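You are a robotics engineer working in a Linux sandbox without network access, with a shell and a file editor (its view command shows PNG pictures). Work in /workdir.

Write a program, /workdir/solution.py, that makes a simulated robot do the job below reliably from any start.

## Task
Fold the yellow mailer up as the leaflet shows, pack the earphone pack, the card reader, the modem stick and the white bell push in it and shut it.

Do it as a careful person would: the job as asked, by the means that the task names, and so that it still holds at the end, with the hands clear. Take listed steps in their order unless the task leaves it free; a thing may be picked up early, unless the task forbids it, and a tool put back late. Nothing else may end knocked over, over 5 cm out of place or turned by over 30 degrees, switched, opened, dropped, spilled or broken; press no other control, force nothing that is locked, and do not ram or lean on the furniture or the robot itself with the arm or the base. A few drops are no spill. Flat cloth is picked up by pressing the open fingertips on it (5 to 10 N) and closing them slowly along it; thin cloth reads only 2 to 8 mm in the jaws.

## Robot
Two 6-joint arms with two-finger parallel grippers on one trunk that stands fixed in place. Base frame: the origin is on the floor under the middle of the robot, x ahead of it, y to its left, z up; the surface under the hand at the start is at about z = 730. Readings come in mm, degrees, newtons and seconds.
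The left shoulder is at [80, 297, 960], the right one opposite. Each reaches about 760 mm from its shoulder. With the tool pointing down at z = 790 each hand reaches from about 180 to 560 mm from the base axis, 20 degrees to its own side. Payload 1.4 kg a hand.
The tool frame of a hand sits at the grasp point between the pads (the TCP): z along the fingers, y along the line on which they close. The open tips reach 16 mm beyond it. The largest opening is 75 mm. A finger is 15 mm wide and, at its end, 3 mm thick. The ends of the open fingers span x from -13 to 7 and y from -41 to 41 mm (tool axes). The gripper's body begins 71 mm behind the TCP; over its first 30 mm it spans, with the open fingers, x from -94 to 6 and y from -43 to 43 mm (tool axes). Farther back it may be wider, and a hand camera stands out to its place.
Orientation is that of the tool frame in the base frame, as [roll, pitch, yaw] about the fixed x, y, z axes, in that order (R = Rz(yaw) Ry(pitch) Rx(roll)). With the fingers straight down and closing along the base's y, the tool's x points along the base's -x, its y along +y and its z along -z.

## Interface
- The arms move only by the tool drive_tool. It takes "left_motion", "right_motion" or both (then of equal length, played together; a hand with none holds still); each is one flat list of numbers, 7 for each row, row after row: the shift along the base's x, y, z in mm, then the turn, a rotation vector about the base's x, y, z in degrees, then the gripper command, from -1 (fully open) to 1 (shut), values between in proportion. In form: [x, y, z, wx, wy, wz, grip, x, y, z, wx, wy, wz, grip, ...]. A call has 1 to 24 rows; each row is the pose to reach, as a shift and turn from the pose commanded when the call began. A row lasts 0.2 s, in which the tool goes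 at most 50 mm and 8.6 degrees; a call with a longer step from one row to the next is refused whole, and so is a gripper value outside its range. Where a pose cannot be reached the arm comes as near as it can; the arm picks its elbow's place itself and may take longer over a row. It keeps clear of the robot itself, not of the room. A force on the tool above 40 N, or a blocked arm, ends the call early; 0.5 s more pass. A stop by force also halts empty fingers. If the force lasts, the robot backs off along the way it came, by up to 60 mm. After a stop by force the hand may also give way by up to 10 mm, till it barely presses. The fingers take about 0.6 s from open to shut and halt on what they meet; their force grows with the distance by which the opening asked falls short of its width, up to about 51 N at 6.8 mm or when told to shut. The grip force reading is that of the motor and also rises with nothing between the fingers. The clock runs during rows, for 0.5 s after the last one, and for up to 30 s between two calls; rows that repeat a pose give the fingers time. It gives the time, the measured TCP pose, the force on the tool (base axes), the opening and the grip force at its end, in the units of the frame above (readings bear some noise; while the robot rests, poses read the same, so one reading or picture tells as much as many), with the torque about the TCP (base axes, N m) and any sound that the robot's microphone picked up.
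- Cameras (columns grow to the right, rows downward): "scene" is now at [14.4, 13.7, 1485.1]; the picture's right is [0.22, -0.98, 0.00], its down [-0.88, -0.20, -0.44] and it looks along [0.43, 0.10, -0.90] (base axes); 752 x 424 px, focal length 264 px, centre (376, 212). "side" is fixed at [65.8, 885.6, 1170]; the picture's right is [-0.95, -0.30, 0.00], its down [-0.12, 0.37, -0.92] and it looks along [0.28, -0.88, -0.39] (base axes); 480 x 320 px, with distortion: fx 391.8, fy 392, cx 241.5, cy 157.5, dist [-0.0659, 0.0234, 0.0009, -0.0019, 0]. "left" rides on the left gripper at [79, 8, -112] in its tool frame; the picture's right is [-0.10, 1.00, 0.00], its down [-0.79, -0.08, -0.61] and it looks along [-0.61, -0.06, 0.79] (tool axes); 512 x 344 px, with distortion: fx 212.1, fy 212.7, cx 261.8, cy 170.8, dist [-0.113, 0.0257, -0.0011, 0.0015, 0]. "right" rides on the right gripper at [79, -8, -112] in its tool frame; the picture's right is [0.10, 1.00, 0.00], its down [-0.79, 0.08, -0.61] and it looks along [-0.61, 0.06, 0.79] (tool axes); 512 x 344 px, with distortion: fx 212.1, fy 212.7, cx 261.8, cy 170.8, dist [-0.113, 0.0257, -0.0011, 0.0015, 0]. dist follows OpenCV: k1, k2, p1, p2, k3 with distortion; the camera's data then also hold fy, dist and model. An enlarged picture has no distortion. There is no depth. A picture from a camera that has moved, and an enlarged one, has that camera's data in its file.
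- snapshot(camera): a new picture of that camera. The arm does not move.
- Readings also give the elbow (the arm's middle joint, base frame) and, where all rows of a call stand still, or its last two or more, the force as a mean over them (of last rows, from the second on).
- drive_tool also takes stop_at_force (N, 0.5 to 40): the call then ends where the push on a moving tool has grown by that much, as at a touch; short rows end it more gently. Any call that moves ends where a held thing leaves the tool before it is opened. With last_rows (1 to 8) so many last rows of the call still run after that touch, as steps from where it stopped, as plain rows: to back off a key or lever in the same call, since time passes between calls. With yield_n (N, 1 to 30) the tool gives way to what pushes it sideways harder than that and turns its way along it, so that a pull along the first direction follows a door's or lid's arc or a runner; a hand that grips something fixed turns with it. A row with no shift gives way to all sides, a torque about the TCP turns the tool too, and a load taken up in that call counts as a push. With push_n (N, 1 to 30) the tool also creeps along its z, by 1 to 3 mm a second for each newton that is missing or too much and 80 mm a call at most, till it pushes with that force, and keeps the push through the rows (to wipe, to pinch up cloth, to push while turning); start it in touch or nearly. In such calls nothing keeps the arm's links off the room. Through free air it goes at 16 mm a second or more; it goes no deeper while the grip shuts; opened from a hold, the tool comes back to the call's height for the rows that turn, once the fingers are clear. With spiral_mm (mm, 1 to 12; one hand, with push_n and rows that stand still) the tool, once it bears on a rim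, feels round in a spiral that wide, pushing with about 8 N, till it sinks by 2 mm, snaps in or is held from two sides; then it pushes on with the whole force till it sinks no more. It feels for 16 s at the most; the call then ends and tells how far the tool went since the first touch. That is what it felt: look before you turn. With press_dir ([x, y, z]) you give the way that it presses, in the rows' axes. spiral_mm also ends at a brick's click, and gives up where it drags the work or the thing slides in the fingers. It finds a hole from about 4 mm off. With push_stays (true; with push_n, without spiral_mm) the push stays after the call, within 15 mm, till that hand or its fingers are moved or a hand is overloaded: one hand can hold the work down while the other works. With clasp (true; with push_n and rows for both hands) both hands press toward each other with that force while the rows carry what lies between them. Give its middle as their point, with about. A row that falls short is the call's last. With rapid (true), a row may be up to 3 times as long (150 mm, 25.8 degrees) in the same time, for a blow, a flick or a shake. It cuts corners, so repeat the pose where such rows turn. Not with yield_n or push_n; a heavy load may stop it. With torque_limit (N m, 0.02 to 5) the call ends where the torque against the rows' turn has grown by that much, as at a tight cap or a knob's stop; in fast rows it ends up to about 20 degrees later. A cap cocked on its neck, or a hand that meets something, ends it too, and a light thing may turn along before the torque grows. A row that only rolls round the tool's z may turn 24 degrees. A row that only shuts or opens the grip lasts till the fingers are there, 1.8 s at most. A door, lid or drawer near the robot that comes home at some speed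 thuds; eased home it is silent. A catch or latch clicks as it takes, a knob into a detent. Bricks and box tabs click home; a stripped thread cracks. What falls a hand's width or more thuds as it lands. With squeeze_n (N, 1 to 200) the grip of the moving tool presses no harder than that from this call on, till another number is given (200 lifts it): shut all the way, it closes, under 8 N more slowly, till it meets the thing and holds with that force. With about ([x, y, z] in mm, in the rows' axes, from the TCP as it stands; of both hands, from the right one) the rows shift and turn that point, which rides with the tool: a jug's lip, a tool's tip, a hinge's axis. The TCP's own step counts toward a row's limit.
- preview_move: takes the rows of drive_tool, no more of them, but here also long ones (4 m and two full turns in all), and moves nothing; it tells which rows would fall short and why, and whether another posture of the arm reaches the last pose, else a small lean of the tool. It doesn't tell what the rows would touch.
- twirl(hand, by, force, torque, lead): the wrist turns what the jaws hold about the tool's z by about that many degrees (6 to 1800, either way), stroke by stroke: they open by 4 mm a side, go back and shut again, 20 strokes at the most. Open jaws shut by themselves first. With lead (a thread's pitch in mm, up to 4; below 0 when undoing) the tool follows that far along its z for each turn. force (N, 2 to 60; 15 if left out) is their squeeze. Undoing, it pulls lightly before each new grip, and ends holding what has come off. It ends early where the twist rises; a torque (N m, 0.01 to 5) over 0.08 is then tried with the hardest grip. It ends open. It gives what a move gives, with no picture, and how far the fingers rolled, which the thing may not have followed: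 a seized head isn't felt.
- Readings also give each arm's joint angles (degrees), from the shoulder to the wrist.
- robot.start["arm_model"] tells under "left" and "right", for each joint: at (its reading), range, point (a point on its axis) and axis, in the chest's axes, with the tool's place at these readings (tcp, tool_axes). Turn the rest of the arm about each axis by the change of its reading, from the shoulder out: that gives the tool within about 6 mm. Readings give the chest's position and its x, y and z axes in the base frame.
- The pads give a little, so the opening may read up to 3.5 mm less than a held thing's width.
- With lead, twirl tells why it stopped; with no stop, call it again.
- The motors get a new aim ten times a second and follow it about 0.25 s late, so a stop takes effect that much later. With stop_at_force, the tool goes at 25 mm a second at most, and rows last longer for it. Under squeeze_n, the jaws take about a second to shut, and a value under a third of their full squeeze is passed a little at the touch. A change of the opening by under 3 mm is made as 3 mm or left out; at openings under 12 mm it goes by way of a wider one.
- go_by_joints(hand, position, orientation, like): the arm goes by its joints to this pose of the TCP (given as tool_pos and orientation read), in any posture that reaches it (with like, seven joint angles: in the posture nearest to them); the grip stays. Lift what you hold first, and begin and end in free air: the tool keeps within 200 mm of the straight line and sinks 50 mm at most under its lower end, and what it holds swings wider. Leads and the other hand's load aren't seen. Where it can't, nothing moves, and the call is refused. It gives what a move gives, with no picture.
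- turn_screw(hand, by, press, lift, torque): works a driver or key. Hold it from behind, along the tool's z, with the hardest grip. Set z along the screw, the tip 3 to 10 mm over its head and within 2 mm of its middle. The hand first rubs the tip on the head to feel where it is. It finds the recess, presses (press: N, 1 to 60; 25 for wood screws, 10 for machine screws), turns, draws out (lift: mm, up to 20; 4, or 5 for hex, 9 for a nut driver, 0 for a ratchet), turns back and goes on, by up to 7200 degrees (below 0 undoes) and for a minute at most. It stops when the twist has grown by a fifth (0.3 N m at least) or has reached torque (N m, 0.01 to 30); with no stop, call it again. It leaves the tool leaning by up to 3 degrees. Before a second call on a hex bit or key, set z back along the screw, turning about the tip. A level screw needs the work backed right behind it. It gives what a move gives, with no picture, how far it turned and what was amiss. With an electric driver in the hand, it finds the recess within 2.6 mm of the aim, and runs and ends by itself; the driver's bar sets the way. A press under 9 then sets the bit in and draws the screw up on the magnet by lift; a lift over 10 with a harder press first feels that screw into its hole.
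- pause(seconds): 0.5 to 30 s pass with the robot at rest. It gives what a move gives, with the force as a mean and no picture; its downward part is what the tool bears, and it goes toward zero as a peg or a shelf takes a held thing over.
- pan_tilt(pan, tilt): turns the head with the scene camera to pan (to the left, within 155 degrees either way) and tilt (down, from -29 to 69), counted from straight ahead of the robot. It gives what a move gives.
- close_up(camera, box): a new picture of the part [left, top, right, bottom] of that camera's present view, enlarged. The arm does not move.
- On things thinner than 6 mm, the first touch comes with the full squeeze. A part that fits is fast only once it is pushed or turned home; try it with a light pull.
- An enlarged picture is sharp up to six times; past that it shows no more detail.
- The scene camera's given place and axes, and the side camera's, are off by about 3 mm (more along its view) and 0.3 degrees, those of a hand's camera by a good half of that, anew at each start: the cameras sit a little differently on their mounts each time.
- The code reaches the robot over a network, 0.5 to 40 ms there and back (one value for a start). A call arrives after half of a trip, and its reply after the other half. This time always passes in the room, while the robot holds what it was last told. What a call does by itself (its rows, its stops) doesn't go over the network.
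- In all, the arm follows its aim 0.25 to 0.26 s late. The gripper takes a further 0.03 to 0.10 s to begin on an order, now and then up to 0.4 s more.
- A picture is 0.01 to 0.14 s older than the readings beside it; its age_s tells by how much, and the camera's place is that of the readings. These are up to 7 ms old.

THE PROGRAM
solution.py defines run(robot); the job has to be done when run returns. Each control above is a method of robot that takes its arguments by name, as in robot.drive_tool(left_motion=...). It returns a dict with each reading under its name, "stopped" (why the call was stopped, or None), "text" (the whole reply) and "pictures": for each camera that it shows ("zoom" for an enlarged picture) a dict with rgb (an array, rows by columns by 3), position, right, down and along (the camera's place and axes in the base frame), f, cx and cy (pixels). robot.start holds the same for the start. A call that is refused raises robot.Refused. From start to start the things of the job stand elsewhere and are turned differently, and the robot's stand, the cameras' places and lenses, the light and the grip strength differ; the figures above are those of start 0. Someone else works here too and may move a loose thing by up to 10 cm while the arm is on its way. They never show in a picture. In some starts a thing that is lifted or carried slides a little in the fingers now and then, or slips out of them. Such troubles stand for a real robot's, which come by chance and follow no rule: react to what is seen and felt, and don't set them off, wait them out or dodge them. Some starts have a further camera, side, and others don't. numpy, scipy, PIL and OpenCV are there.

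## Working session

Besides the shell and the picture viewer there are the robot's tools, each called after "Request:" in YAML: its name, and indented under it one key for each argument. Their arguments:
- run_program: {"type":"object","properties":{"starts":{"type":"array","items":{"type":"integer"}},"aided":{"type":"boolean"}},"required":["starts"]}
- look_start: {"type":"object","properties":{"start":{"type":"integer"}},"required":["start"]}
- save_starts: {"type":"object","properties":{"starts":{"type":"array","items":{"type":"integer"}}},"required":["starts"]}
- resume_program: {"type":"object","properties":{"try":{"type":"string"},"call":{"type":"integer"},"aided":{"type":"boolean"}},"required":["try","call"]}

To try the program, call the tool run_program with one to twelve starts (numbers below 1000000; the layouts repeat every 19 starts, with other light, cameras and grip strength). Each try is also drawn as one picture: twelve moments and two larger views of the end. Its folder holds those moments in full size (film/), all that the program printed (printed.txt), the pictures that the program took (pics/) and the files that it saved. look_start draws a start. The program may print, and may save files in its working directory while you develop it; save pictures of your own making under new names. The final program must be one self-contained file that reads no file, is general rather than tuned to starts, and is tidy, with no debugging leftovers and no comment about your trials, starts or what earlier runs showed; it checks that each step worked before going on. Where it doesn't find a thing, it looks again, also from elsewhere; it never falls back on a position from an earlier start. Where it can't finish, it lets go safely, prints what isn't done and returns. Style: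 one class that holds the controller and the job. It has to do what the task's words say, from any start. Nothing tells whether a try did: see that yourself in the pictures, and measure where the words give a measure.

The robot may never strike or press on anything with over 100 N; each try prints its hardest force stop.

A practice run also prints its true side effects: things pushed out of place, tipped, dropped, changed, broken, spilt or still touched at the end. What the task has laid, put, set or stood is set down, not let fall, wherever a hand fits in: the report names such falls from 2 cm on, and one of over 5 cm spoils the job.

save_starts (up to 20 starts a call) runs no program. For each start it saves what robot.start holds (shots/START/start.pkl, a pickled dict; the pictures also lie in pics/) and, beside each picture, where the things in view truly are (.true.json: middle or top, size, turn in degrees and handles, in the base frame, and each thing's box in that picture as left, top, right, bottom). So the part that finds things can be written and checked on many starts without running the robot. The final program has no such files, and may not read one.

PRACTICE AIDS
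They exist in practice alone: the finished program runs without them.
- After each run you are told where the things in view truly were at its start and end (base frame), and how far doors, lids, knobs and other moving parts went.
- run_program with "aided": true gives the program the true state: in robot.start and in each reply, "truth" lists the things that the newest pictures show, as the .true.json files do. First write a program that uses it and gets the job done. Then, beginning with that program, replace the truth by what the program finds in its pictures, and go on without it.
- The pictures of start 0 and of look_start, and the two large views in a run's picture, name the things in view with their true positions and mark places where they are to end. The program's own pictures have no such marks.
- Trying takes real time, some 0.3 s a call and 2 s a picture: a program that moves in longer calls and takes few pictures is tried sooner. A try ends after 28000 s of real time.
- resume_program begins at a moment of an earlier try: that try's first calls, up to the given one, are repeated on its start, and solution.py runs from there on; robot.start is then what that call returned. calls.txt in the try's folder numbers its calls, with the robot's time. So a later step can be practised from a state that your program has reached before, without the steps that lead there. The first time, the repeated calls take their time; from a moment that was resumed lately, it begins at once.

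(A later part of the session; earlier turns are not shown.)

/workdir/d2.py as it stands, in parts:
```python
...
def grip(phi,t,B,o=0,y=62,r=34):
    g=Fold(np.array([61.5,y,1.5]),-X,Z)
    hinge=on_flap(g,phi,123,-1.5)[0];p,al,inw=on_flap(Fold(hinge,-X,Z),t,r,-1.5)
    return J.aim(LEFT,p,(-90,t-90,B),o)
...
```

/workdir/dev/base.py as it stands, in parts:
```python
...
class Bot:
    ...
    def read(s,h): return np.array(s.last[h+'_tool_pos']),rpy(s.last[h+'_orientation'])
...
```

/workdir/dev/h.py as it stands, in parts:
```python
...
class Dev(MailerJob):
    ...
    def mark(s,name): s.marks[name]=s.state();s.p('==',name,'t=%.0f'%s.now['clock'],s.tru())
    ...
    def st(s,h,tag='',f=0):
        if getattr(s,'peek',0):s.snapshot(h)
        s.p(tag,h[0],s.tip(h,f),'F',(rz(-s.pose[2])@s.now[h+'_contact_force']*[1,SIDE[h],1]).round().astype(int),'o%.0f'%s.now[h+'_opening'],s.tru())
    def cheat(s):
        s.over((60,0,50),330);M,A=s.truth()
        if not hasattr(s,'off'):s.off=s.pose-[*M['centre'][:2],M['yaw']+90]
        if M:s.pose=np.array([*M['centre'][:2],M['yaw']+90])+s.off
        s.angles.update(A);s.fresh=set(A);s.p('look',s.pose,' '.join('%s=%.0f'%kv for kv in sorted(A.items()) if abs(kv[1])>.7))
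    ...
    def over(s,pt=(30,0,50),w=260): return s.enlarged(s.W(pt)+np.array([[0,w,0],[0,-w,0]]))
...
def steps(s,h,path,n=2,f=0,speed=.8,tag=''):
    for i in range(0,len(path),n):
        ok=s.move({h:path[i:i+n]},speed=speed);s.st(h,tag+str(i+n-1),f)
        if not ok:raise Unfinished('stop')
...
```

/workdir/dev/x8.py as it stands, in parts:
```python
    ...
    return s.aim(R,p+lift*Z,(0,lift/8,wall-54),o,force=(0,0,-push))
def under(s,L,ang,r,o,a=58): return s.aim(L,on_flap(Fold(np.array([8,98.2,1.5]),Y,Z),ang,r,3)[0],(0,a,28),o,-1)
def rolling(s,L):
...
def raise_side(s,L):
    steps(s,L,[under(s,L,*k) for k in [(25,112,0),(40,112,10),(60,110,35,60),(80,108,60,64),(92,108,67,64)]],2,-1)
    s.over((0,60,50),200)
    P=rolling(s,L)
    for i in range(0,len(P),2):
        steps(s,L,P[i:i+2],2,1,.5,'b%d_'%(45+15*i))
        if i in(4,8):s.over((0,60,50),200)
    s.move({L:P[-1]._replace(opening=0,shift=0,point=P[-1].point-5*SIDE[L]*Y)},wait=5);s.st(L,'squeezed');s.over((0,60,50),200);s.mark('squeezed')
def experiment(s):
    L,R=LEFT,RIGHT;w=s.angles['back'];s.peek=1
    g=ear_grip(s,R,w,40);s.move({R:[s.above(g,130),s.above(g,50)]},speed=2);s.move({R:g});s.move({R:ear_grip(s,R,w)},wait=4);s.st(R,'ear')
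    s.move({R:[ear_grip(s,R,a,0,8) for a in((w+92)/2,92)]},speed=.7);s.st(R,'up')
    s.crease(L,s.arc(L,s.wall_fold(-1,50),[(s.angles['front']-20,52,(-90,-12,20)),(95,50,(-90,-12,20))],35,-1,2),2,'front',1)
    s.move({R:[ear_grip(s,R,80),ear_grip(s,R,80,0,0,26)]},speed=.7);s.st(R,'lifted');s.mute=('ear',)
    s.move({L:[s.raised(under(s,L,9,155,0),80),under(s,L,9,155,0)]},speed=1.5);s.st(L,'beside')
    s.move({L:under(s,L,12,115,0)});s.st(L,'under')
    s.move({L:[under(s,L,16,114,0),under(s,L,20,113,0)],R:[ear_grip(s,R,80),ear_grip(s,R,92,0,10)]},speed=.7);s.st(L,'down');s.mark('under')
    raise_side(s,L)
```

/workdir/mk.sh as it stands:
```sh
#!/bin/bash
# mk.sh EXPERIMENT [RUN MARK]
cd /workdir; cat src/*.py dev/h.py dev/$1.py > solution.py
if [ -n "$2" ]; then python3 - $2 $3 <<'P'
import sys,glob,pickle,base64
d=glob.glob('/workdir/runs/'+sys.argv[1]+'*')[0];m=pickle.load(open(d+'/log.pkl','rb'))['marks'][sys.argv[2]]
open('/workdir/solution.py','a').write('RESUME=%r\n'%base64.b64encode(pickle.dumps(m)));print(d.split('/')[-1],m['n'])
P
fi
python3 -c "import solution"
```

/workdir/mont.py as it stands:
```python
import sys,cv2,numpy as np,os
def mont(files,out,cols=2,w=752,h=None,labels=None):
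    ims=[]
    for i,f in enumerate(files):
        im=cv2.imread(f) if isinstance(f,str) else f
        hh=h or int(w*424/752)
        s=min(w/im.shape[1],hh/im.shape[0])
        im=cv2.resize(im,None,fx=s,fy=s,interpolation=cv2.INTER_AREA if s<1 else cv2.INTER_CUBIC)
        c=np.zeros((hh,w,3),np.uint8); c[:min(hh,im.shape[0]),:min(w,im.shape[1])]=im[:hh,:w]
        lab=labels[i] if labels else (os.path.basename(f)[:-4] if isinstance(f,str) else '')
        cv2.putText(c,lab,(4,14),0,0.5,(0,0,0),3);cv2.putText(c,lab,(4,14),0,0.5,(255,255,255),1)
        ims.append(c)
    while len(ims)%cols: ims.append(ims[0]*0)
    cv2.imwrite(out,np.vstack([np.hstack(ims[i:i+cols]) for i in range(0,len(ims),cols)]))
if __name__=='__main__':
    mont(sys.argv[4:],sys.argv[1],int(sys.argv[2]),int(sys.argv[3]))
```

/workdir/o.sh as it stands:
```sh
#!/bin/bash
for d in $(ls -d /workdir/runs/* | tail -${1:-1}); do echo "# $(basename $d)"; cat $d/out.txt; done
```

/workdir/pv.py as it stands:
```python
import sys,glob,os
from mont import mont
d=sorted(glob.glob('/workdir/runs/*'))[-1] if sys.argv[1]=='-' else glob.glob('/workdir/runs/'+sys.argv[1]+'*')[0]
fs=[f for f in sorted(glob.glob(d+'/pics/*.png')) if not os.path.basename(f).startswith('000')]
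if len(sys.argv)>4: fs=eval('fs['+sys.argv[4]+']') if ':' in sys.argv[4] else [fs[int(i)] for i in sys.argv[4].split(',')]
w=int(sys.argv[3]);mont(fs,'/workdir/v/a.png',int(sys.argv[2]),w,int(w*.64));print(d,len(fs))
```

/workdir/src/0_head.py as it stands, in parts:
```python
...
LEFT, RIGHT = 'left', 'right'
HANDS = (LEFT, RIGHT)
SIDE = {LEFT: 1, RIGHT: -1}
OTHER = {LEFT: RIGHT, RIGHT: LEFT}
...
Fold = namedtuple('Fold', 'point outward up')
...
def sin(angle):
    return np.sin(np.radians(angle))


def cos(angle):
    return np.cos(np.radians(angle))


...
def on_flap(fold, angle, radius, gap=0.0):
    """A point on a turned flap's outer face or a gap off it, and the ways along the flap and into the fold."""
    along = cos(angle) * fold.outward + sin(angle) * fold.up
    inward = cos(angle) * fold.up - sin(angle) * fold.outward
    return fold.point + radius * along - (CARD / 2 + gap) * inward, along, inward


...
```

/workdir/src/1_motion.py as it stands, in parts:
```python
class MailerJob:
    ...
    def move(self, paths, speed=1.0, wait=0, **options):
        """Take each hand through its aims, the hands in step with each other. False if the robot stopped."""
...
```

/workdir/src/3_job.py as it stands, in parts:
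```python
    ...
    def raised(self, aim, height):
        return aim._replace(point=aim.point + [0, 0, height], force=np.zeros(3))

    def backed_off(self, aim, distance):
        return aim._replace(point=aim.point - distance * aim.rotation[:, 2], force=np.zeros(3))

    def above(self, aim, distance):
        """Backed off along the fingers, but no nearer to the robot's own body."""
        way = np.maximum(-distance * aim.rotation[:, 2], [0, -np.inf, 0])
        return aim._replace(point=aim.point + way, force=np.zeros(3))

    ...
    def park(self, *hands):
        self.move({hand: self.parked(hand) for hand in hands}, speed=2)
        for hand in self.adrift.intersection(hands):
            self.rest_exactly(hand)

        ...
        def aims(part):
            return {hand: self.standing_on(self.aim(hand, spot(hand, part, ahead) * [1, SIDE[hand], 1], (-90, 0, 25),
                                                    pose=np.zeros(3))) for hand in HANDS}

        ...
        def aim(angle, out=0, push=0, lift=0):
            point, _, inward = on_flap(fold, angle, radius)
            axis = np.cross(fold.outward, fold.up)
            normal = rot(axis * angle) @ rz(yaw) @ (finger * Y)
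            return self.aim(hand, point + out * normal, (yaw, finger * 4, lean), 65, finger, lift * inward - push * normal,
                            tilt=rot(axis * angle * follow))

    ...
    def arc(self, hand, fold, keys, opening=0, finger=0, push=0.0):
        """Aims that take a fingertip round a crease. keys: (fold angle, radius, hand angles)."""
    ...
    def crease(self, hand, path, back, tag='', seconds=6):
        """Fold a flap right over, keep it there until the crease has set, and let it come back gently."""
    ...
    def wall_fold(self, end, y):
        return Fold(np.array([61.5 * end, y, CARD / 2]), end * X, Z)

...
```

Request:
resume_program:
  try: "031_start6"
  call: 129
  aided: true

```text
start 6: the program ran to its end; ended at 271 s after 42 calls; force stops 0; side effects: spares box left front ear is still touched; spares box right back ear is still touched; spares box right front ear is still touched; picture: runs/036_start6/film.png
truly, at the start (base frame, mm): yellow mailer middle [389.0, -10.0, 731.0], turned -91.0 degrees; earphone pack middle [549.0, -370.0, 738.0], turned 3.0 degrees; yellow mailer inside top [393.0, -11.0, 733.0], turned -91.0 degrees; card reader middle [543.0, -234.0, 738.0], turned -74.0 degrees; modem stick middle [475.0, 277.0, 738.0], turned 90.0 degrees; white bell push middle [624.0, 239.0, 739.0], turned 139.0 degrees; yellow mailer right wall top middle [384.0, -175.0, 731.0], turned to 0.0 degrees (shut 90.0, open 0.0); yellow mailer right inner wall middle [384.0, -210.0, 731.0], turned to 0.0 degrees (shut 90.0, open 0.0); yellow mailer right outer wall middle [385.0, -140.0, 731.0], turned to 0.0 degrees (shut 90.0, open 0.0); yellow mailer right front ear middle [294.0, -130.0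, 731.0], turned to -0.0 degrees (shut 90.0, open 0.0); yellow mailer right back ear middle [477.0, -135.0, 731.0], turned to 0.0 degrees (shut 90.0, open 0.0); yellow mailer front wall middle [296.0, -8.0, 731.0], turned to 0.0 degrees (shut 90.0, open 0.0); yellow mailer back wall middle [482.0, -13.0, 731.0], turned to -0.0 degrees (shut 90.0, open 0.0); yellow mailer right lid wing middle [571.0, -126.0, 731.0], turned to 0.0 degrees (shut 90.0, open 0.0); yellow mailer lid middle [573.0, -15.0, 731.0], turned to -0.0 degrees (shut 90.0, open 0.0); yellow mailer left front ear middle [300.0, 114.0, 731.0], turned to -0.0 degrees (shut 90.0, open 0.0)
truly, at the end (base frame, mm): yellow mailer middle [366.0, 16.0, 734.0], turned -97.0 degrees; earphone pack middle [549.0, -370.0, 738.0], turned 3.0 degrees; yellow mailer inside top [370.0, 16.0, 735.0], turned -97.0 degrees; card reader middle [543.0, -234.0, 738.0], turned -74.0 degrees; modem stick middle [475.0, 277.0, 738.0], turned 90.0 degrees; white bell push middle [624.0, 239.0, 739.0], turned 139.0 degrees; yellow mailer left front ear middle [339.0, 113.0, 769.0], turned to 93.4 degrees (shut 90.0, open 0.0); yellow mailer right back ear middle [392.0, -87.0, 765.0], turned to 82.8 degrees (shut 90.0, open 0.0); yellow mailer right front ear middle [316.0, -74.0, 766.0], turned to 91.0 degrees (shut 90.0, open 0.0); yellow mailer right outer wall middle [351.0, -113.0, 732.0], turned to 1.2 degrees (shut 90.0, open 0.0); yellow mailer left back ear middle [414.0, 105.0, 769.0], turned to 90.7 degrees (shut 90.0, open 0.0); yellow mailer left outer wall middle [382.0, 145.0, 737.0], turned to 0.7 degrees (shut 90.0, open 0.0); yellow mailer right wall top middle [347.0, -148.0, 732.0], turned to -0.1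 degrees (shut 90.0, open 0.0); yellow mailer left wall top middle [386.0, 180.0, 738.0], turned to -0.1 degrees (shut 90.0, open 0.0); yellow mailer right inner wall middle [343.0, -182.0, 732.0], turned to 0.1 degrees (shut 90.0, open 0.0); yellow mailer front wall middle [301.0, 23.0, 764.0], turned to 81.4 degrees (shut 90.0, open 0.0)
truly, parts that move: yellow mailer right wall top turns from 90 (shut) to 0 (open) degrees: 0 at the start, -0.1 to 0 on the way, -0.1 at the end; yellow mailer right inner wall turns from 90 (shut) to 0 (open) degrees: 0 at the start, 0 to 0.1 on the way, 0.1 at the end; yellow mailer right outer wall turns from 90 (shut) to 0 (open) degrees: 0 at the start, 0 to 1.6 on the way, 1.2 at the end; yellow mailer right front ear turns from 90 (shut) to 0 (open) degrees: -0 at the start, -0 to 94.1 on the way, 91 at the end; yellow mailer right back ear turns from 90 (shut) to 0 (open) degrees: 0 at the start, 0 to 91.3 on the way, 82.8 at the end; yellow mailer front wall turns from 90 (shut) to 0 (open) degrees: 0 at the start, 0 to 81.4 on the way, 81.4 at the end; yellow mailer back wall turns from 90 (shut) to 0 (open) degrees: -0 at the start, -0 to 92.1 on the way, 68.9 at the end; yellow mailer right lid wing turns from 90 (shut) to 0 (open) degrees: 0 at the start, 0 to 0.2 on the way, 0.2 at the end
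```

```bash
cd /workdir && ./o.sh && ls runs/036*/pics | grep png | tr '\n' ' '
```

```text
# 036_start6
133 ear r [37.4 95.1 46.4] F [-2  2  2] o2 M[351, 3, 732],0,t0 ba=59 fr=71 lbea=91 li=1 rbea=90 rfea=92
135 up r [15.8 92.6 28.5] F [ 1 -2 11] o2 M[348, 5, 735],2,t2 ba=90 fr=71 lbea=91 li=1 rbea=91 rfea=94 rou=1
138 over front l [-40.8  52.6  55.5] F [-2  1  0] o35 M[357, 5, 732],-5,t0 ba=92 fr=81 lbea=91 lfea=93 rbea=85 rfea=83
140 held l [-40.8  52.5  55.4] F [-4  3  0] o35 M[357, 5, 732],-5,t0 ba=92 fr=81 lbea=91 lfea=93 rbea=85 rfea=83
143 left l [-86.1  82.  143.7] F [ 1 -4 -2] o35 M[357, 5, 731],-5,t0 ba=92 fr=81 lfea=93 rbea=85 rfea=83
145 lifted r [18.8 99.4 58.4] F [ 1 -2 -3] o2 M[373, 15, 743],-15,t10 ba=69 fr=81 lfea=92 rbea=73 rfea=84
147 beside l [  7.9 252.2  23.4] F [-3 -1  4] o0 M[374, 15, 743],-15,t10 ba=69 lou=1
149 under l [  4.9 213.6  23.1] F [0 2 3] o0 M[374, 15, 743],-15,t10 lou=1
151 down l [  4.8 205.8  35.4] F [ 1  0 -4] o0 M[376, 18, 735],-11,t2 rou=2
151 == under t=256 M[376, 18, 735],-11,t2 rou=2
153 1 l [  7.3 187.7  70.6] F [ 2  1 -5] o10 M[376, 18, 735],-11,t2 rou=1
155 3 l [  4.4 122.5 107.4] F [1 3 3] o60 M[376, 18, 735],-11,t2 rou=1
157 5 l [  4.1 100.3 108.1] F [1 2 3] o67 M[376, 18, 735],-11,t2 rou=1
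160 b45_1 l [11.9 99.9 47.4] F [ 1  1 -7] o64 M[376, 18, 735],-11,t2 fr=81 rou=1
162 b75_1 l [ 12.1 100.3  47.9] F [ 1  1 -3] o58 M[376, 18, 735],-11,t2 fr=81 rou=1
164 b105_1 l [ 10.5 101.1  45.9] F [-2  4  0] o49 M[376, 18, 734],-11,t1 fr=81 rou=1
167 b135_1 l [ 10.6 102.6  45.8] F [ 4 -4 -1] o38 M[376, 18, 734],-11,t1 fr=81 rou=1
169 b165_1 l [13.2 98.5 48. ] F [ 3 -3 -1] o18 M[372, 19, 735],-10,t2 fr=81 rou=1
171 STOP stopped in row 1 (left hand): the held thing left the tool; the commanded pose is now the measured one []
171 UNFINISHED stop
171 end t=271 real=145
161_zoom.png 165_right.png 167_right.png 170_left.png 173_left.png 176_left.png 178_right.png 180_left.png 182_left.png 184_left.png 186_left.png 188_left.png 191_left.png 192_zoom.png 194_left.png 196_left.png 198_left.png 199_zoom.png 201_left.png 203_left.png 204_zoom.png 
```

```bash
cd /workdir && python3 pv.py - 3 560 1,2,3,6,7,8,9,13,20
```

```text
/workdir/runs/036_start6 9
```

View /workdir/v/a.png

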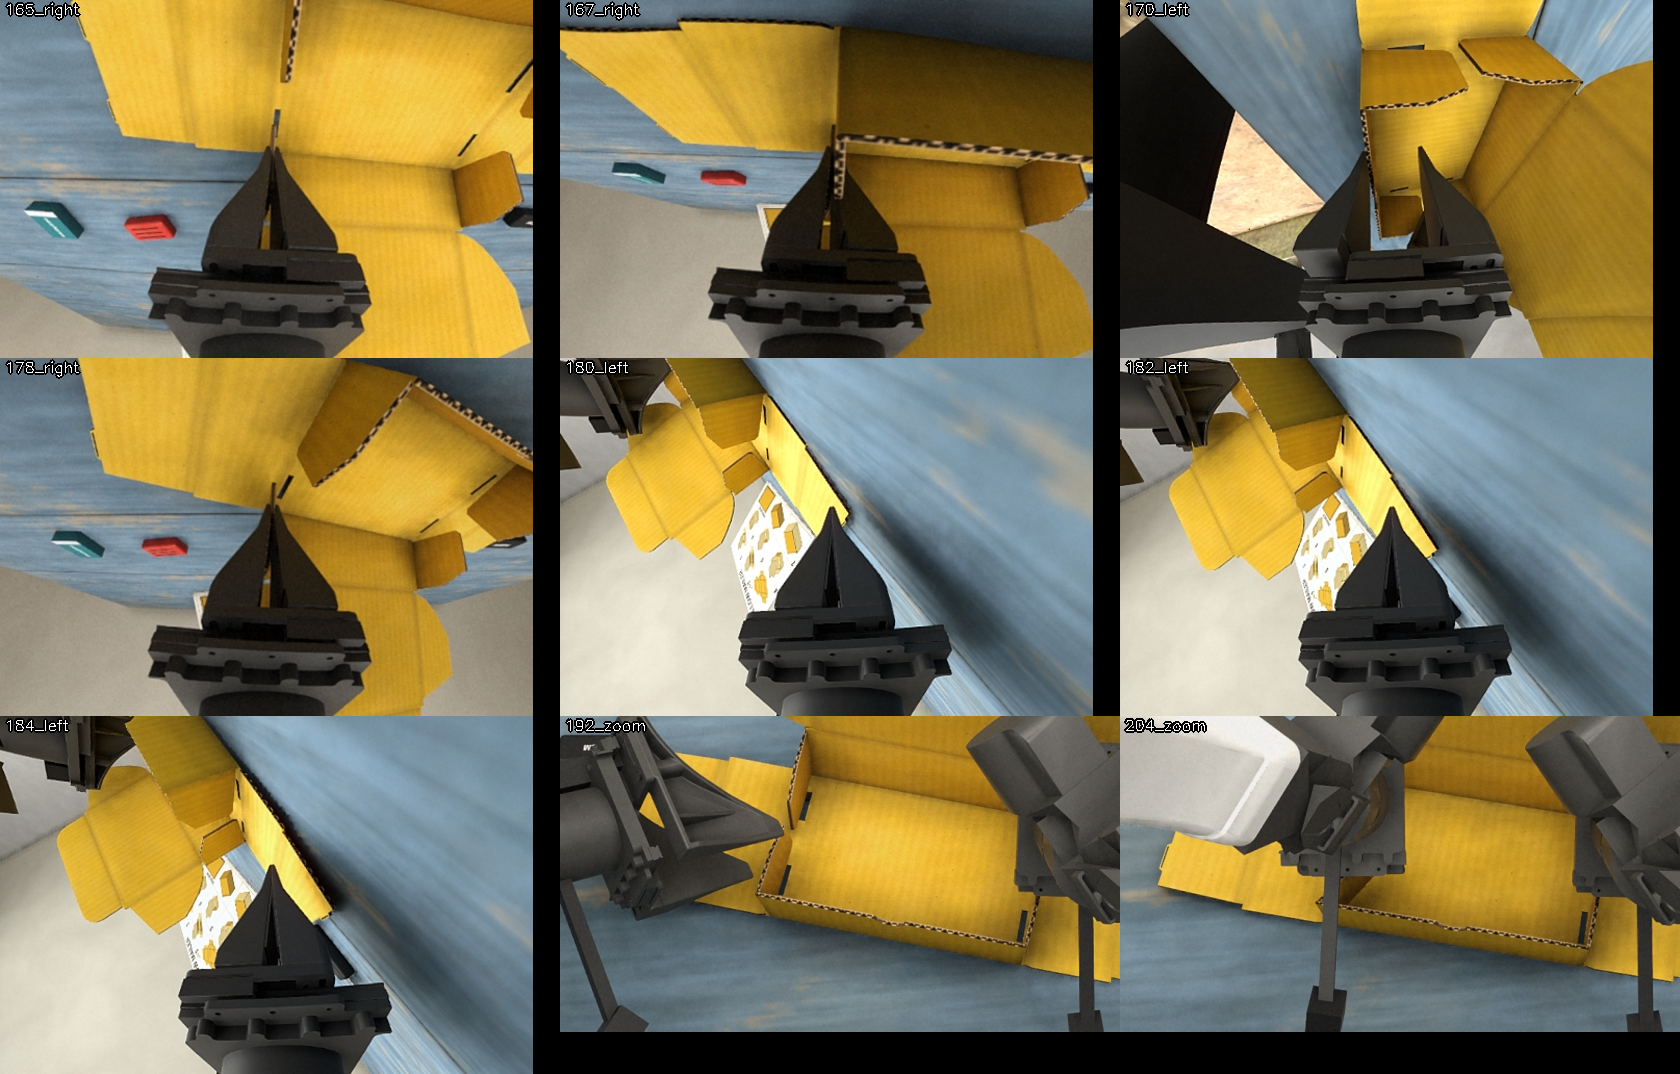

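```bash
cd /workdir
python3 - <<'E'
p='/workdir/dev/x8.py';t=open(p).read()
t=t[t.index('def under'):t.index('def experiment')]
t+='''def grip(s,R,base,wall,o=0,push=0):
    hinge=on_flap(Fold(np.array([61.5,45,1.5]),-X,Z),base,123,-1.5)[0]
    return s.aim(R,on_flap(Fold(hinge,-X,Z),wall,36,-1.5)[0],(-90,wall-90,20),o,force=(0,0,-push))
def experiment(s):
    L,R=LEFT,RIGHT;w=s.angles['front'];s.peek=1
    g=grip(s,R,0,w,30);s.move({R:[s.above(g,130),s.backed_off(g,50)]},speed=2);s.move({R:g});s.move({R:grip(s,R,0,w)},wait=4)
    s.move({R:[grip(s,R,0,88,0,10)]},speed=.7);s.st(R,'up')
    s.crease(L,s.arc(L,s.wall_fold(1,104),[(s.angles['back']-12,150,(-90,4,40)),(97,150,(-90,4,40))],40,1,1.5),2,'back',2)
    s.move({R:[grip(s,R,0,86),grip(s,R,12,92),grip(s,R,24,100)]},speed=.7);s.st(R,'lifted');s.mute=('ear',)
    s.move({L:[s.raised(under(s,L,6,155,0),80),under(s,L,6,155,0)]},speed=1.5);s.st(L,'beside')
    s.move({L:under(s,L,9,115,0)});s.st(L,'under')
    s.move({L:[under(s,L,14,114,0),under(s,L,20,113,0)],R:[grip(s,R,12,92),grip(s,R,0,90,0,10)]},speed=.7);s.st(L,'down');s.mark('under')
    raise_side(s,L)
'''
open(p,'w').write(t)
E
./mk.sh x8 031_start6 ears2
```

```text
031_start6 129
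```

Request:
resume_program:
  try: "031_start6"
  call: 129
  aided: true

```text
start 6: the program ran to its end; ended at 274 s after 45 calls; force stops 0; side effects: spares box front is still touched; spares box left side is still touched; spares box left inner is still touched; picture: runs/037_start6/film.png
truly, at the start (base frame, mm): yellow mailer middle [389.0, -10.0, 731.0], turned -91.0 degrees; earphone pack middle [549.0, -370.0, 738.0], turned 3.0 degrees; yellow mailer inside top [393.0, -11.0, 733.0], turned -91.0 degrees; card reader middle [543.0, -234.0, 738.0], turned -74.0 degrees; modem stick middle [475.0, 277.0, 738.0], turned 90.0 degrees; white bell push middle [624.0, 239.0, 739.0], turned 139.0 degrees; yellow mailer right wall top middle [384.0, -175.0, 731.0], turned to 0.0 degrees (shut 90.0, open 0.0); yellow mailer right inner wall middle [384.0, -210.0, 731.0], turned to 0.0 degrees (shut 90.0, open 0.0); yellow mailer right outer wall middle [385.0, -140.0, 731.0], turned to 0.0 degrees (shut 90.0, open 0.0); yellow mailer right front ear middle [294.0, -130.0, 731.0], turned to -0.0 degrees (shut 90.0, open 0.0); yellow mailer right back ear middle [477.0, -135.0, 731.0], turned to 0.0 degrees (shut 90.0, open 0.0); yellow mailer front wall middle [296.0, -8.0, 731.0], turned to 0.0 degrees (shut 90.0, open 0.0); yellow mailer back wall middle [482.0, -13.0, 731.0], turned to -0.0 degrees (shut 90.0, open 0.0); yellow mailer right lid wing middle [571.0, -126.0, 731.0], turned to 0.0 degrees (shut 90.0, open 0.0); yellow mailer lid middle [573.0, -15.0, 731.0], turned to -0.0 degrees (shut 90.0, open 0.0); yellow mailer left front ear middle [300.0, 114.0, 731.0], turned to -0.0 degrees (shut 90.0, open 0.0)
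truly, at the end (base frame, mm): yellow mailer middle [350.0, -4.0, 731.0], turned -90.0 degrees; earphone pack middle [549.0, -370.0, 738.0], turned 3.0 degrees; yellow mailer inside top [354.0, -4.0, 733.0], turned -90.0 degrees; card reader middle [543.0, -234.0, 738.0], turned -74.0 degrees; modem stick middle [475.0, 277.0, 738.0], turned 90.0 degrees; white bell push middle [624.0, 239.0, 739.0], turned 139.0 degrees; yellow mailer left wall top middle [350.0, 94.0, 798.0], turned to 15.9 degrees (shut 90.0, open 0.0); yellow mailer left inner wall middle [350.0, 68.0, 783.0], turned to 110.9 degrees (shut 90.0, open 0.0); yellow mailer left outer wall middle [350.0, 95.0, 763.0], turned to 89.7 degrees (shut 90.0, open 0.0); yellow mailer left back ear middle [395.0, 91.0, 769.0], turned to 89.5 degrees (shut 90.0, open 0.0); yellow mailer right front ear middle [316.0, -98.0, 761.0], turned to 92.2 degrees (shut 90.0, open 0.0); yellow mailer front wall middle [289.0, -4.0, 763.0], turned to 91.0 degrees (shut 90.0, open 0.0); yellow mailer left front ear middle [317.0, 90.0, 761.0], turned to 92.7 degrees (shut 90.0, open 0.0); yellow mailer left lid wing middle [448.0, 106.0, 850.0], turned to 1.4 degrees (shut 90.0, open 0.0); yellow mailer right outer wall middle [349.0, -134.0, 732.0], turned to 0.3 degrees (shut 90.0, open 0.0); yellow mailer back wall middle [421.0, -4.0, 762.0], turned to 72.3 degrees (shut 90.0, open 0.0)
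truly, parts that move: yellow mailer right wall top turns from 90 (shut) to 0 (open) degrees: 0 at the start, -0.1 to 0 on the way, -0.1 at the end; yellow mailer right inner wall turns from 90 (shut) to 0 (open) degrees: 0 at the start, 0 to 0.1 on the way, 0.1 at the end; yellow mailer right outer wall turns from 90 (shut) to 0 (open) degrees: 0 at the start, 0 to 0.3 on the way, 0.3 at the end; yellow mailer right front ear turns from 90 (shut) to 0 (open) degrees: -0 at the start, -0 to 92.3 on the way, 92.2 at the end; yellow mailer right back ear turns from 90 (shut) to 0 (open) degrees: 0 at the start, 0 to 89.6 on the way, 89.6 at the end; yellow mailer front wall turns from 90 (shut) to 0 (open) degrees: 0 at the start, 0 to 91.1 on the way, 91 at the end; yellow mailer back wall turns from 90 (shut) to 0 (open) degrees: -0 at the start, -0 to 92.2 on the way, 72.3 at the end; yellow mailer right lid wing turns from 90 (shut) to 0 (open) degrees: 0 at the start, 0 to 0.2 on the way, 0.2 at the end
```

```bash
cd /workdir && ./o.sh && ls runs/037*/pics | grep png | tr '\n' ' '
```

```text
# 037_start6
134 up r [-63.7  44.   36.7] F [-4  1  9] o2 M[348, 5, 732],1,t0 ba=59 fr=87 lbea=91 lfea=93 rbea=90 rfea=92
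137 over back l [ 24.7 104.5 151.6] F [10  0  1] o40 M[348, 5, 733],1,t1 ba=92 fr=89 lbea=91 lwi=2 li=5 rbea=90 rfea=92
139 held l [ 24.7 104.6 151.5] F [6 0 1] o40 M[348, 5, 733],1,t1 ba=92 fr=89 lbea=91 lwi=2 li=5 rbea=90 rfea=92
142 left l [ 94.4 171.9 218.9] F [-3 -1 -3] o40 M[348, 5, 732],1,t0 ba=79 fr=88 lfea=93 lwi=2 li=1 rbea=90 rfea=92
144 lifted r [-45.5  45.6  86.2] F [-1  1  1] o2 M[352, 3, 756],1,t23 ba=71 fr=77 lbea=91 lfea=93 lwi=1 rbea=90 rfea=92
146 beside l [  8.9 253.9  16.1] F [-3 -4  4] o0 M[352, 3, 756],1,t23 ba=71 fr=77
148 under l [  5.7 216.7  16.1] F [0 3 4] o0 M[353, 0, 756],1,t23 fr=78 lou=2
150 down l [  4.1 206.7  33.4] F [ 3  2 -5] o0 M[350, -4, 732],0,t0 fr=91 lin=6 lou=12 lto=7
150 == under t=257 M[350, -4, 732],0,t0 fr=91 lin=6 lou=12 lto=7
152 1 l [  6.  189.   67.8] F [ 3  2 -7] o10 M[350, -4, 732],0,t0 fr=91 lin=8 lou=28 lto=9
154 3 l [  5.8 123.7 106.2] F [1 4 4] o59 M[350, -4, 732],0,t0 fr=91 lin=6 lou=70 lto=7 lwi=1
156 5 l [  5.7 101.5 107.5] F [1 3 3] o68 M[350, -4, 732],0,t0 fr=91 lin=6 lou=82 lto=7 lwi=1
159 b45_1 l [ 12.5 102.8  47.7] F [-1  3 -3] o64 M[350, -4, 732],0,t0 fr=91 lin=13 lou=90 lto=27 lwi=1
161 b75_1 l [ 13.4 100.4  50.7] F [-1  4  0] o58 M[350, -4, 731],0,t0 fr=91 lin=16 lou=90 lto=54 lwi=1
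163 b105_1 l [17.5 91.9 53.5] F [-3  4  4] o49 M[350, -4, 731],0,t0 ba=71 fr=91 lin=63 lou=90 lto=40 lwi=1
166 b135_1 l [19.6 91.3 56.5] F [ 1 -2  3] o39 M[350, -4, 731],0,t0 ba=71 fr=91 lin=90 lou=90 lto=27 lwi=1
168 b165_1 l [19.2 90.9 56.5] F [ 1 -1  3] o27 M[350, -4, 731],0,t0 ba=71 fr=91 lin=107 lou=90 lto=18 lwi=1
171 b195_1 l [19.6 92.5 56.7] F [ 2 -3  2] o27 M[350, -4, 731],0,t0 ba=72 fr=91 lin=108 lou=90 lto=16 lwi=1
173 squeezed l [19.  78.2 57.6] F [-3  4  3] o25 M[350, -4, 731],0,t0 ba=72 fr=91 lin=111 lou=90 lto=16 lwi=1
174 == squeezed t=274 M[350, -4, 731],0,t0 ba=72 fr=91 lin=111 lou=90 lto=16 lwi=1
174 end t=274 real=192
161_zoom.png 166_right.png 169_left.png 172_left.png 175_left.png 177_right.png 179_left.png 181_left.png 183_left.png 185_left.png 187_left.png 190_left.png 191_zoom.png 193_left.png 195_left.png 197_left.png 198_zoom.png 200_left.png 202_left.png 203_zoom.png 205_left.png 208_left.png 209_zoom.png 
```

```bash
cd /workdir && python3 pv.py - 3 600 11,13,14,15,16,17,18,21,22
```

```text
/workdir/runs/037_start6 9
```

View /workdir/v/a.png

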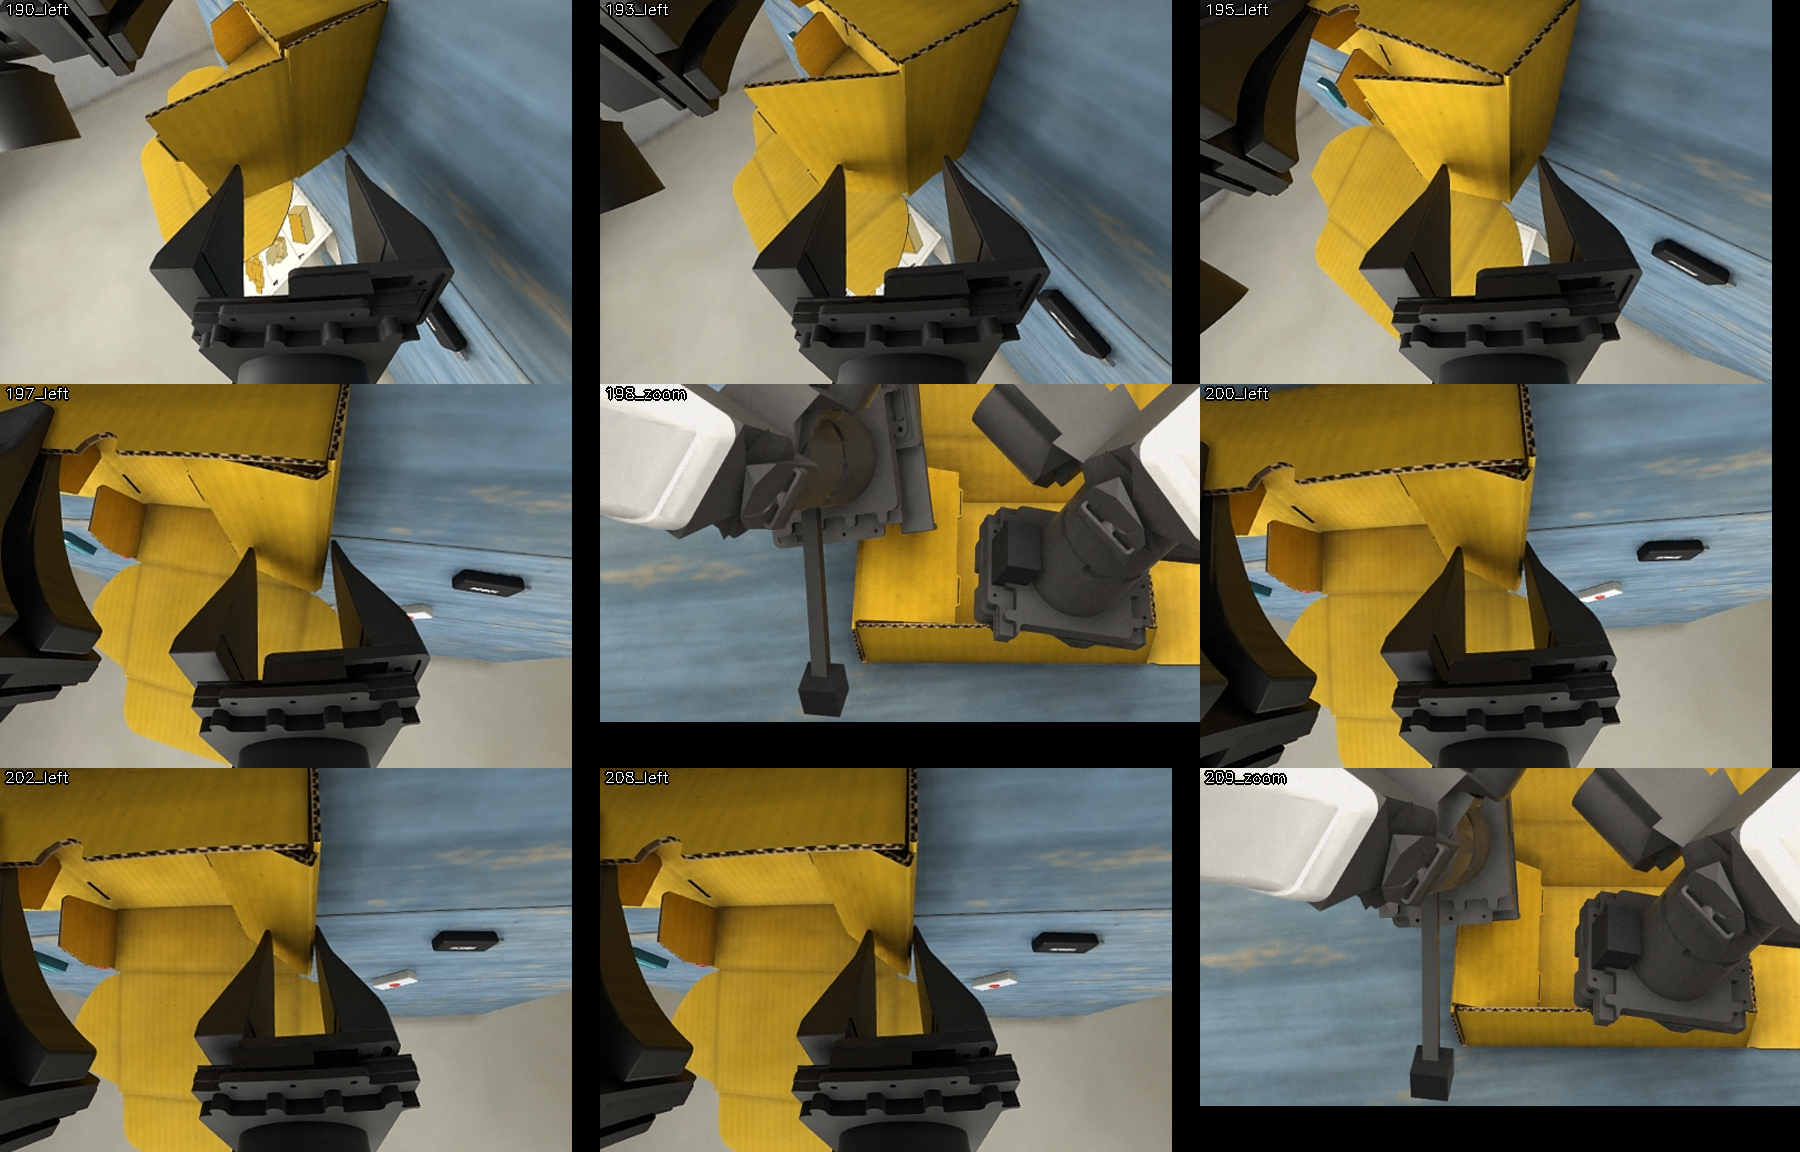

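```bash
cd /workdir
python3 - <<'E'
p='/workdir/dev/x8.py'
t='''SIDEF=Fold(np.array([8,98.2,1.5]),Y,Z)
def under(s,L,ang,r,o,a=58): return s.aim(L,on_flap(SIDEF,ang,r,3)[0],(0,a,28),o,-1)
def rolling(s,L,beta):
    up=np.array([8,95-45*sin(beta)+1.5*cos(beta),66+45*cos(beta)+1.5*sin(beta)]);lo=np.array([8,100,min(45,up[2])]);d=lo-up
    return s.aim(L,lo,(0,np.degrees(np.arctan2(-d[2],d[1])),28),np.linalg.norm(d),1)
def grip(s,R,base,wall,o=0,push=0):
    hinge=on_flap(Fold(np.array([61.5,45,1.5]),-X,Z),base,123,-1.5)[0]
    return s.aim(R,on_flap(Fold(hinge,-X,Z),wall,36,-1.5)[0]+base/2*Z,(-90,wall-90,20+base/7),o,force=(0,0,-push))
def side(s,L,first):
    R=OTHER[L];w=s.angles['front']
    g=grip(s,R,0,w,30);s.move({R:[s.above(g,130),s.backed_off(g,50)]},speed=2);s.move({R:g});s.move({R:grip(s,R,0,w)},wait=4)
    s.move({R:[grip(s,R,0,86),grip(s,R,10,92),grip(s,R,20,100)]},speed=.7);s.st(R,'lifted');s.mute=('ear',)
    s.move({L:[s.raised(under(s,L,8,155,0),80),under(s,L,8,155,0)]},speed=1.5)
    s.move({L:under(s,L,10,114,0)});s.st(L,'under')
    s.move({L:[under(s,L,14,114,0),under(s,L,20,113,0)],R:[grip(s,R,10,92),grip(s,R,0,90,0,10)]},speed=.7);s.st(L,'down')
    s.move({L:[under(s,L,*k) for k in [(40,112,10),(60,110,35,60),(80,108,60,64),(92,108,67,64)]]},speed=.8)
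    s.move({L:[rolling(s,L,b) for b in(30,45,60,75,90)]},speed=.5);s.st(L,'b90',1);s.mark('b90')
    finish(s,L,first)
def finish(s,L,first):
    R=OTHER[L]
    if first:
        s.move({R:grip(s,R,0,90)});s.move({R:grip(s,R,0,88,30)},wait=2);s.move({R:s.backed_off(s.aims[R],100)})
        p=s.arc(R,s.wall_fold(1,104),[(56,150,(-90,4,40)),(92,150,(-90,4,40))],40,1,0.5)
        s.move({R:[s.backed_off(p[0],110)._replace(point=s.aims[R].point+[0,SIDE[R]*110,90]),s.backed_off(p[0],110)]},speed=2);s.move({R:p},speed=.8);s.st(R,'back',1)
    for b in(120,150,180):steps(s,L,[rolling(s,L,b-15),rolling(s,L,b)],2,1,.4,'b%d_'%b)
    s.move({L:s.aim(L,(8,95,22),(0,0,28),0)},wait=6);s.st(L,'squeezed');s.over((0,60,50),200)
    s.move({L:s.aim(L,(8,95,22),(0,0,28),40)},wait=3);s.st(L,'open')
    s.move({L:s.above(s.aims[L],120)})
    if not first: s.move({R:grip(s,R,0,90)});s.move({R:grip(s,R,0,88,30)},wait=2)
    s.move({R:s.backed_off(s.aims[R],100)});s.park(*HANDS);s.cheat();s.mark('side%d'%(2-first))
def experiment(s):
    s.peek=1;side(s,LEFT,True)
'''
open(p,'w').write(t)
E
./mk.sh x8 031_start6 ears2
```

```text
031_start6 129
```

Request:
resume_program:
  try: "031_start6"
  call: 129
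  aided: true

```text
start 6: the program ran to its end; ended at 273 s after 34 calls; force stops 0; side effects: none; picture: runs/038_start6/film.png
truly, at the start (base frame, mm): yellow mailer middle [389.0, -10.0, 731.0], turned -91.0 degrees; earphone pack middle [549.0, -370.0, 738.0], turned 3.0 degrees; yellow mailer inside top [393.0, -11.0, 733.0], turned -91.0 degrees; card reader middle [543.0, -234.0, 738.0], turned -74.0 degrees; modem stick middle [475.0, 277.0, 738.0], turned 90.0 degrees; white bell push middle [624.0, 239.0, 739.0], turned 139.0 degrees; yellow mailer right wall top middle [384.0, -175.0, 731.0], turned to 0.0 degrees (shut 90.0, open 0.0); yellow mailer right inner wall middle [384.0, -210.0, 731.0], turned to 0.0 degrees (shut 90.0, open 0.0); yellow mailer right outer wall middle [385.0, -140.0, 731.0], turned to 0.0 degrees (shut 90.0, open 0.0); yellow mailer right front ear middle [294.0, -130.0, 731.0], turned to -0.0 degrees (shut 90.0, open 0.0); yellow mailer right back ear middle [477.0, -135.0, 731.0], turned to 0.0 degrees (shut 90.0, open 0.0); yellow mailer front wall middle [296.0, -8.0, 731.0], turned to 0.0 degrees (shut 90.0, open 0.0); yellow mailer back wall middle [482.0, -13.0, 731.0], turned to -0.0 degrees (shut 90.0, open 0.0); yellow mailer right lid wing middle [571.0, -126.0, 731.0], turned to 0.0 degrees (shut 90.0, open 0.0); yellow mailer lid middle [573.0, -15.0, 731.0], turned to -0.0 degrees (shut 90.0, open 0.0); yellow mailer left front ear middle [300.0, 114.0, 731.0], turned to -0.0 degrees (shut 90.0, open 0.0)
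truly, at the end (base frame, mm): yellow mailer middle [326.0, 9.0, 731.0], turned -93.0 degrees; earphone pack middle [549.0, -370.0, 738.0], turned 3.0 degrees; yellow mailer inside top [330.0, 9.0, 733.0], turned -93.0 degrees; card reader middle [543.0, -234.0, 738.0], turned -74.0 degrees; modem stick middle [475.0, 277.0, 738.0], turned 90.0 degrees; white bell push middle [624.0, 239.0, 739.0], turned 139.0 degrees; yellow mailer right inner wall middle [316.0, -190.0, 733.0], turned to 0.6 degrees (shut 90.0, open 0.0); yellow mailer left wall top middle [332.0, 146.0, 784.0], turned to 37.6 degrees (shut 90.0, open 0.0); yellow mailer left inner wall middle [331.0, 120.0, 804.0], turned to 60.1 degrees (shut 90.0, open 0.0); yellow mailer right wall top middle [318.0, -156.0, 732.0], turned to 0.7 degrees (shut 90.0, open 0.0); yellow mailer left lid wing middle [415.0, 115.0, 853.0], turned to 1.4 degrees (shut 90.0, open 0.0); yellow mailer left outer wall middle [331.0, 127.0, 756.0], turned to 51.6 degrees (shut 90.0, open 0.0); yellow mailer right lid wing middle [405.0, -105.0, 853.0], turned to 0.3 degrees (shut 90.0, open 0.0); yellow mailer left front ear middle [292.0, 106.0, 765.0], turned to 88.5 degrees (shut 90.0, open 0.0); yellow mailer right outer wall middle [319.0, -121.0, 732.0], turned to 0.3 degrees (shut 90.0, open 0.0); yellow mailer left back ear middle [371.0, 102.0, 767.0], turned to 89.5 degrees (shut 90.0, open 0.0)
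truly, parts that move: yellow mailer right wall top turns from 90 (shut) to 0 (open) degrees: 0 at the start, -0.1 to 0.7 on the way, 0.7 at the end; yellow mailer right inner wall turns from 90 (shut) to 0 (open) degrees: 0 at the start, 0 to 0.6 on the way, 0.6 at the end; yellow mailer right outer wall turns from 90 (shut) to 0 (open) degrees: 0 at the start, 0 to 2.2 on the way, 0.3 at the end; yellow mailer right front ear turns from 90 (shut) to 0 (open) degrees: -0 at the start, -0 to 92.3 on the way, 92.2 at the end; yellow mailer right back ear turns from 90 (shut) to 0 (open) degrees: 0 at the start, 0 to 89.6 on the way, 89.2 at the end; yellow mailer front wall turns from 90 (shut) to 0 (open) degrees: 0 at the start, 0 to 91.3 on the way, 83 at the end; yellow mailer back wall turns from 90 (shut) to 0 (open) degrees: -0 at the start, -0 to 87.5 on the way, 78.6 at the end; yellow mailer right lid wing turns from 90 (shut) to 0 (open) degrees: 0 at the start, 0 to 0.3 on the way, 0.3 at the end
```

```bash
cd /workdir && ./o.sh && python3 pv.py - 3 600 -9:
```

```text
# 038_start6
134 lifted r [-48.4  47.1  88. ] F [-6  3 -1] o2 M[351, 3, 759],0,t23 ba=59 fr=77 lbea=91 lfea=93 rbea=90 rfea=92 rou=2
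137 under l [  6.6 210.7  18.7] F [1 2 4] o0 M[350, 1, 759],0,t23 fr=77 lou=1 rou=2
139 down l [  3.8 205.4  34.5] F [ 1  2 -4] o0 M[348, -4, 732],0,t0 fr=91 lin=6 lou=13 lto=7
142 b90 l [15.9 97.2 54.8] F [-2  3  2] o55 M[348, -4, 731],0,t0 ba=60 fr=91 lin=52 lou=90 lto=34 lwi=1
142 == b90 t=252 M[348, -4, 731],0,t0 ba=60 fr=91 lin=52 lou=90 lto=34 lwi=1
148 back r [ 58.9 105.2 149.8] F [7 0 0] o40 M[345, -4, 731],-2,t0 ba=88 lin=49 lou=90 lto=36 lwi=1 li=2
150 b120_1 l [15.7 93.  51.2] F [-1  4  5] o46 M[344, -4, 731],-3,t0 ba=87 fr=82 lin=54 lou=90 lto=67 lwi=1 li=1
152 b150_1 l [17.4 89.2 36.9] F [-1 -1  4] o27 M[344, -6, 731],-4,t0 ba=86 fr=82 lin=82 lou=90 lto=71 lwi=1 li=1
154 b180_1 l [17.9 87.1 34.3] F [ 0 -5  7] o9 M[345, -9, 735],-3,t2 ba=87 fr=82 lin=111 lou=90 lto=69 lwi=1 li=1
156 squeezed l [17.9 82.1 34.7] F [-3  3  4] o9 M[346, -10, 735],-2,t2 ba=87 fr=83 lin=110 lou=90 lto=70 lwi=1 li=2
159 open l [16.9 82.4 32.9] F [-1  1  3] o40 M[345, -3, 731],-3,t0 ba=86 fr=83 lin=93 lou=88 lto=58 lwi=1 li=2
163 look [327.9   6.6  -3.6] back=79 front=83 left back ear=90 left front ear=88 left inner=60 left outer=52 left top=38 left wing=1 lid=1 right back ear=89 right front ear=92
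163 == side1 t=273 M[326, 9, 731],-3,t0 lin=60 lou=52 lto=38 lwi=1
163 end t=273 real=119
/workdir/runs/038_start6 9
```

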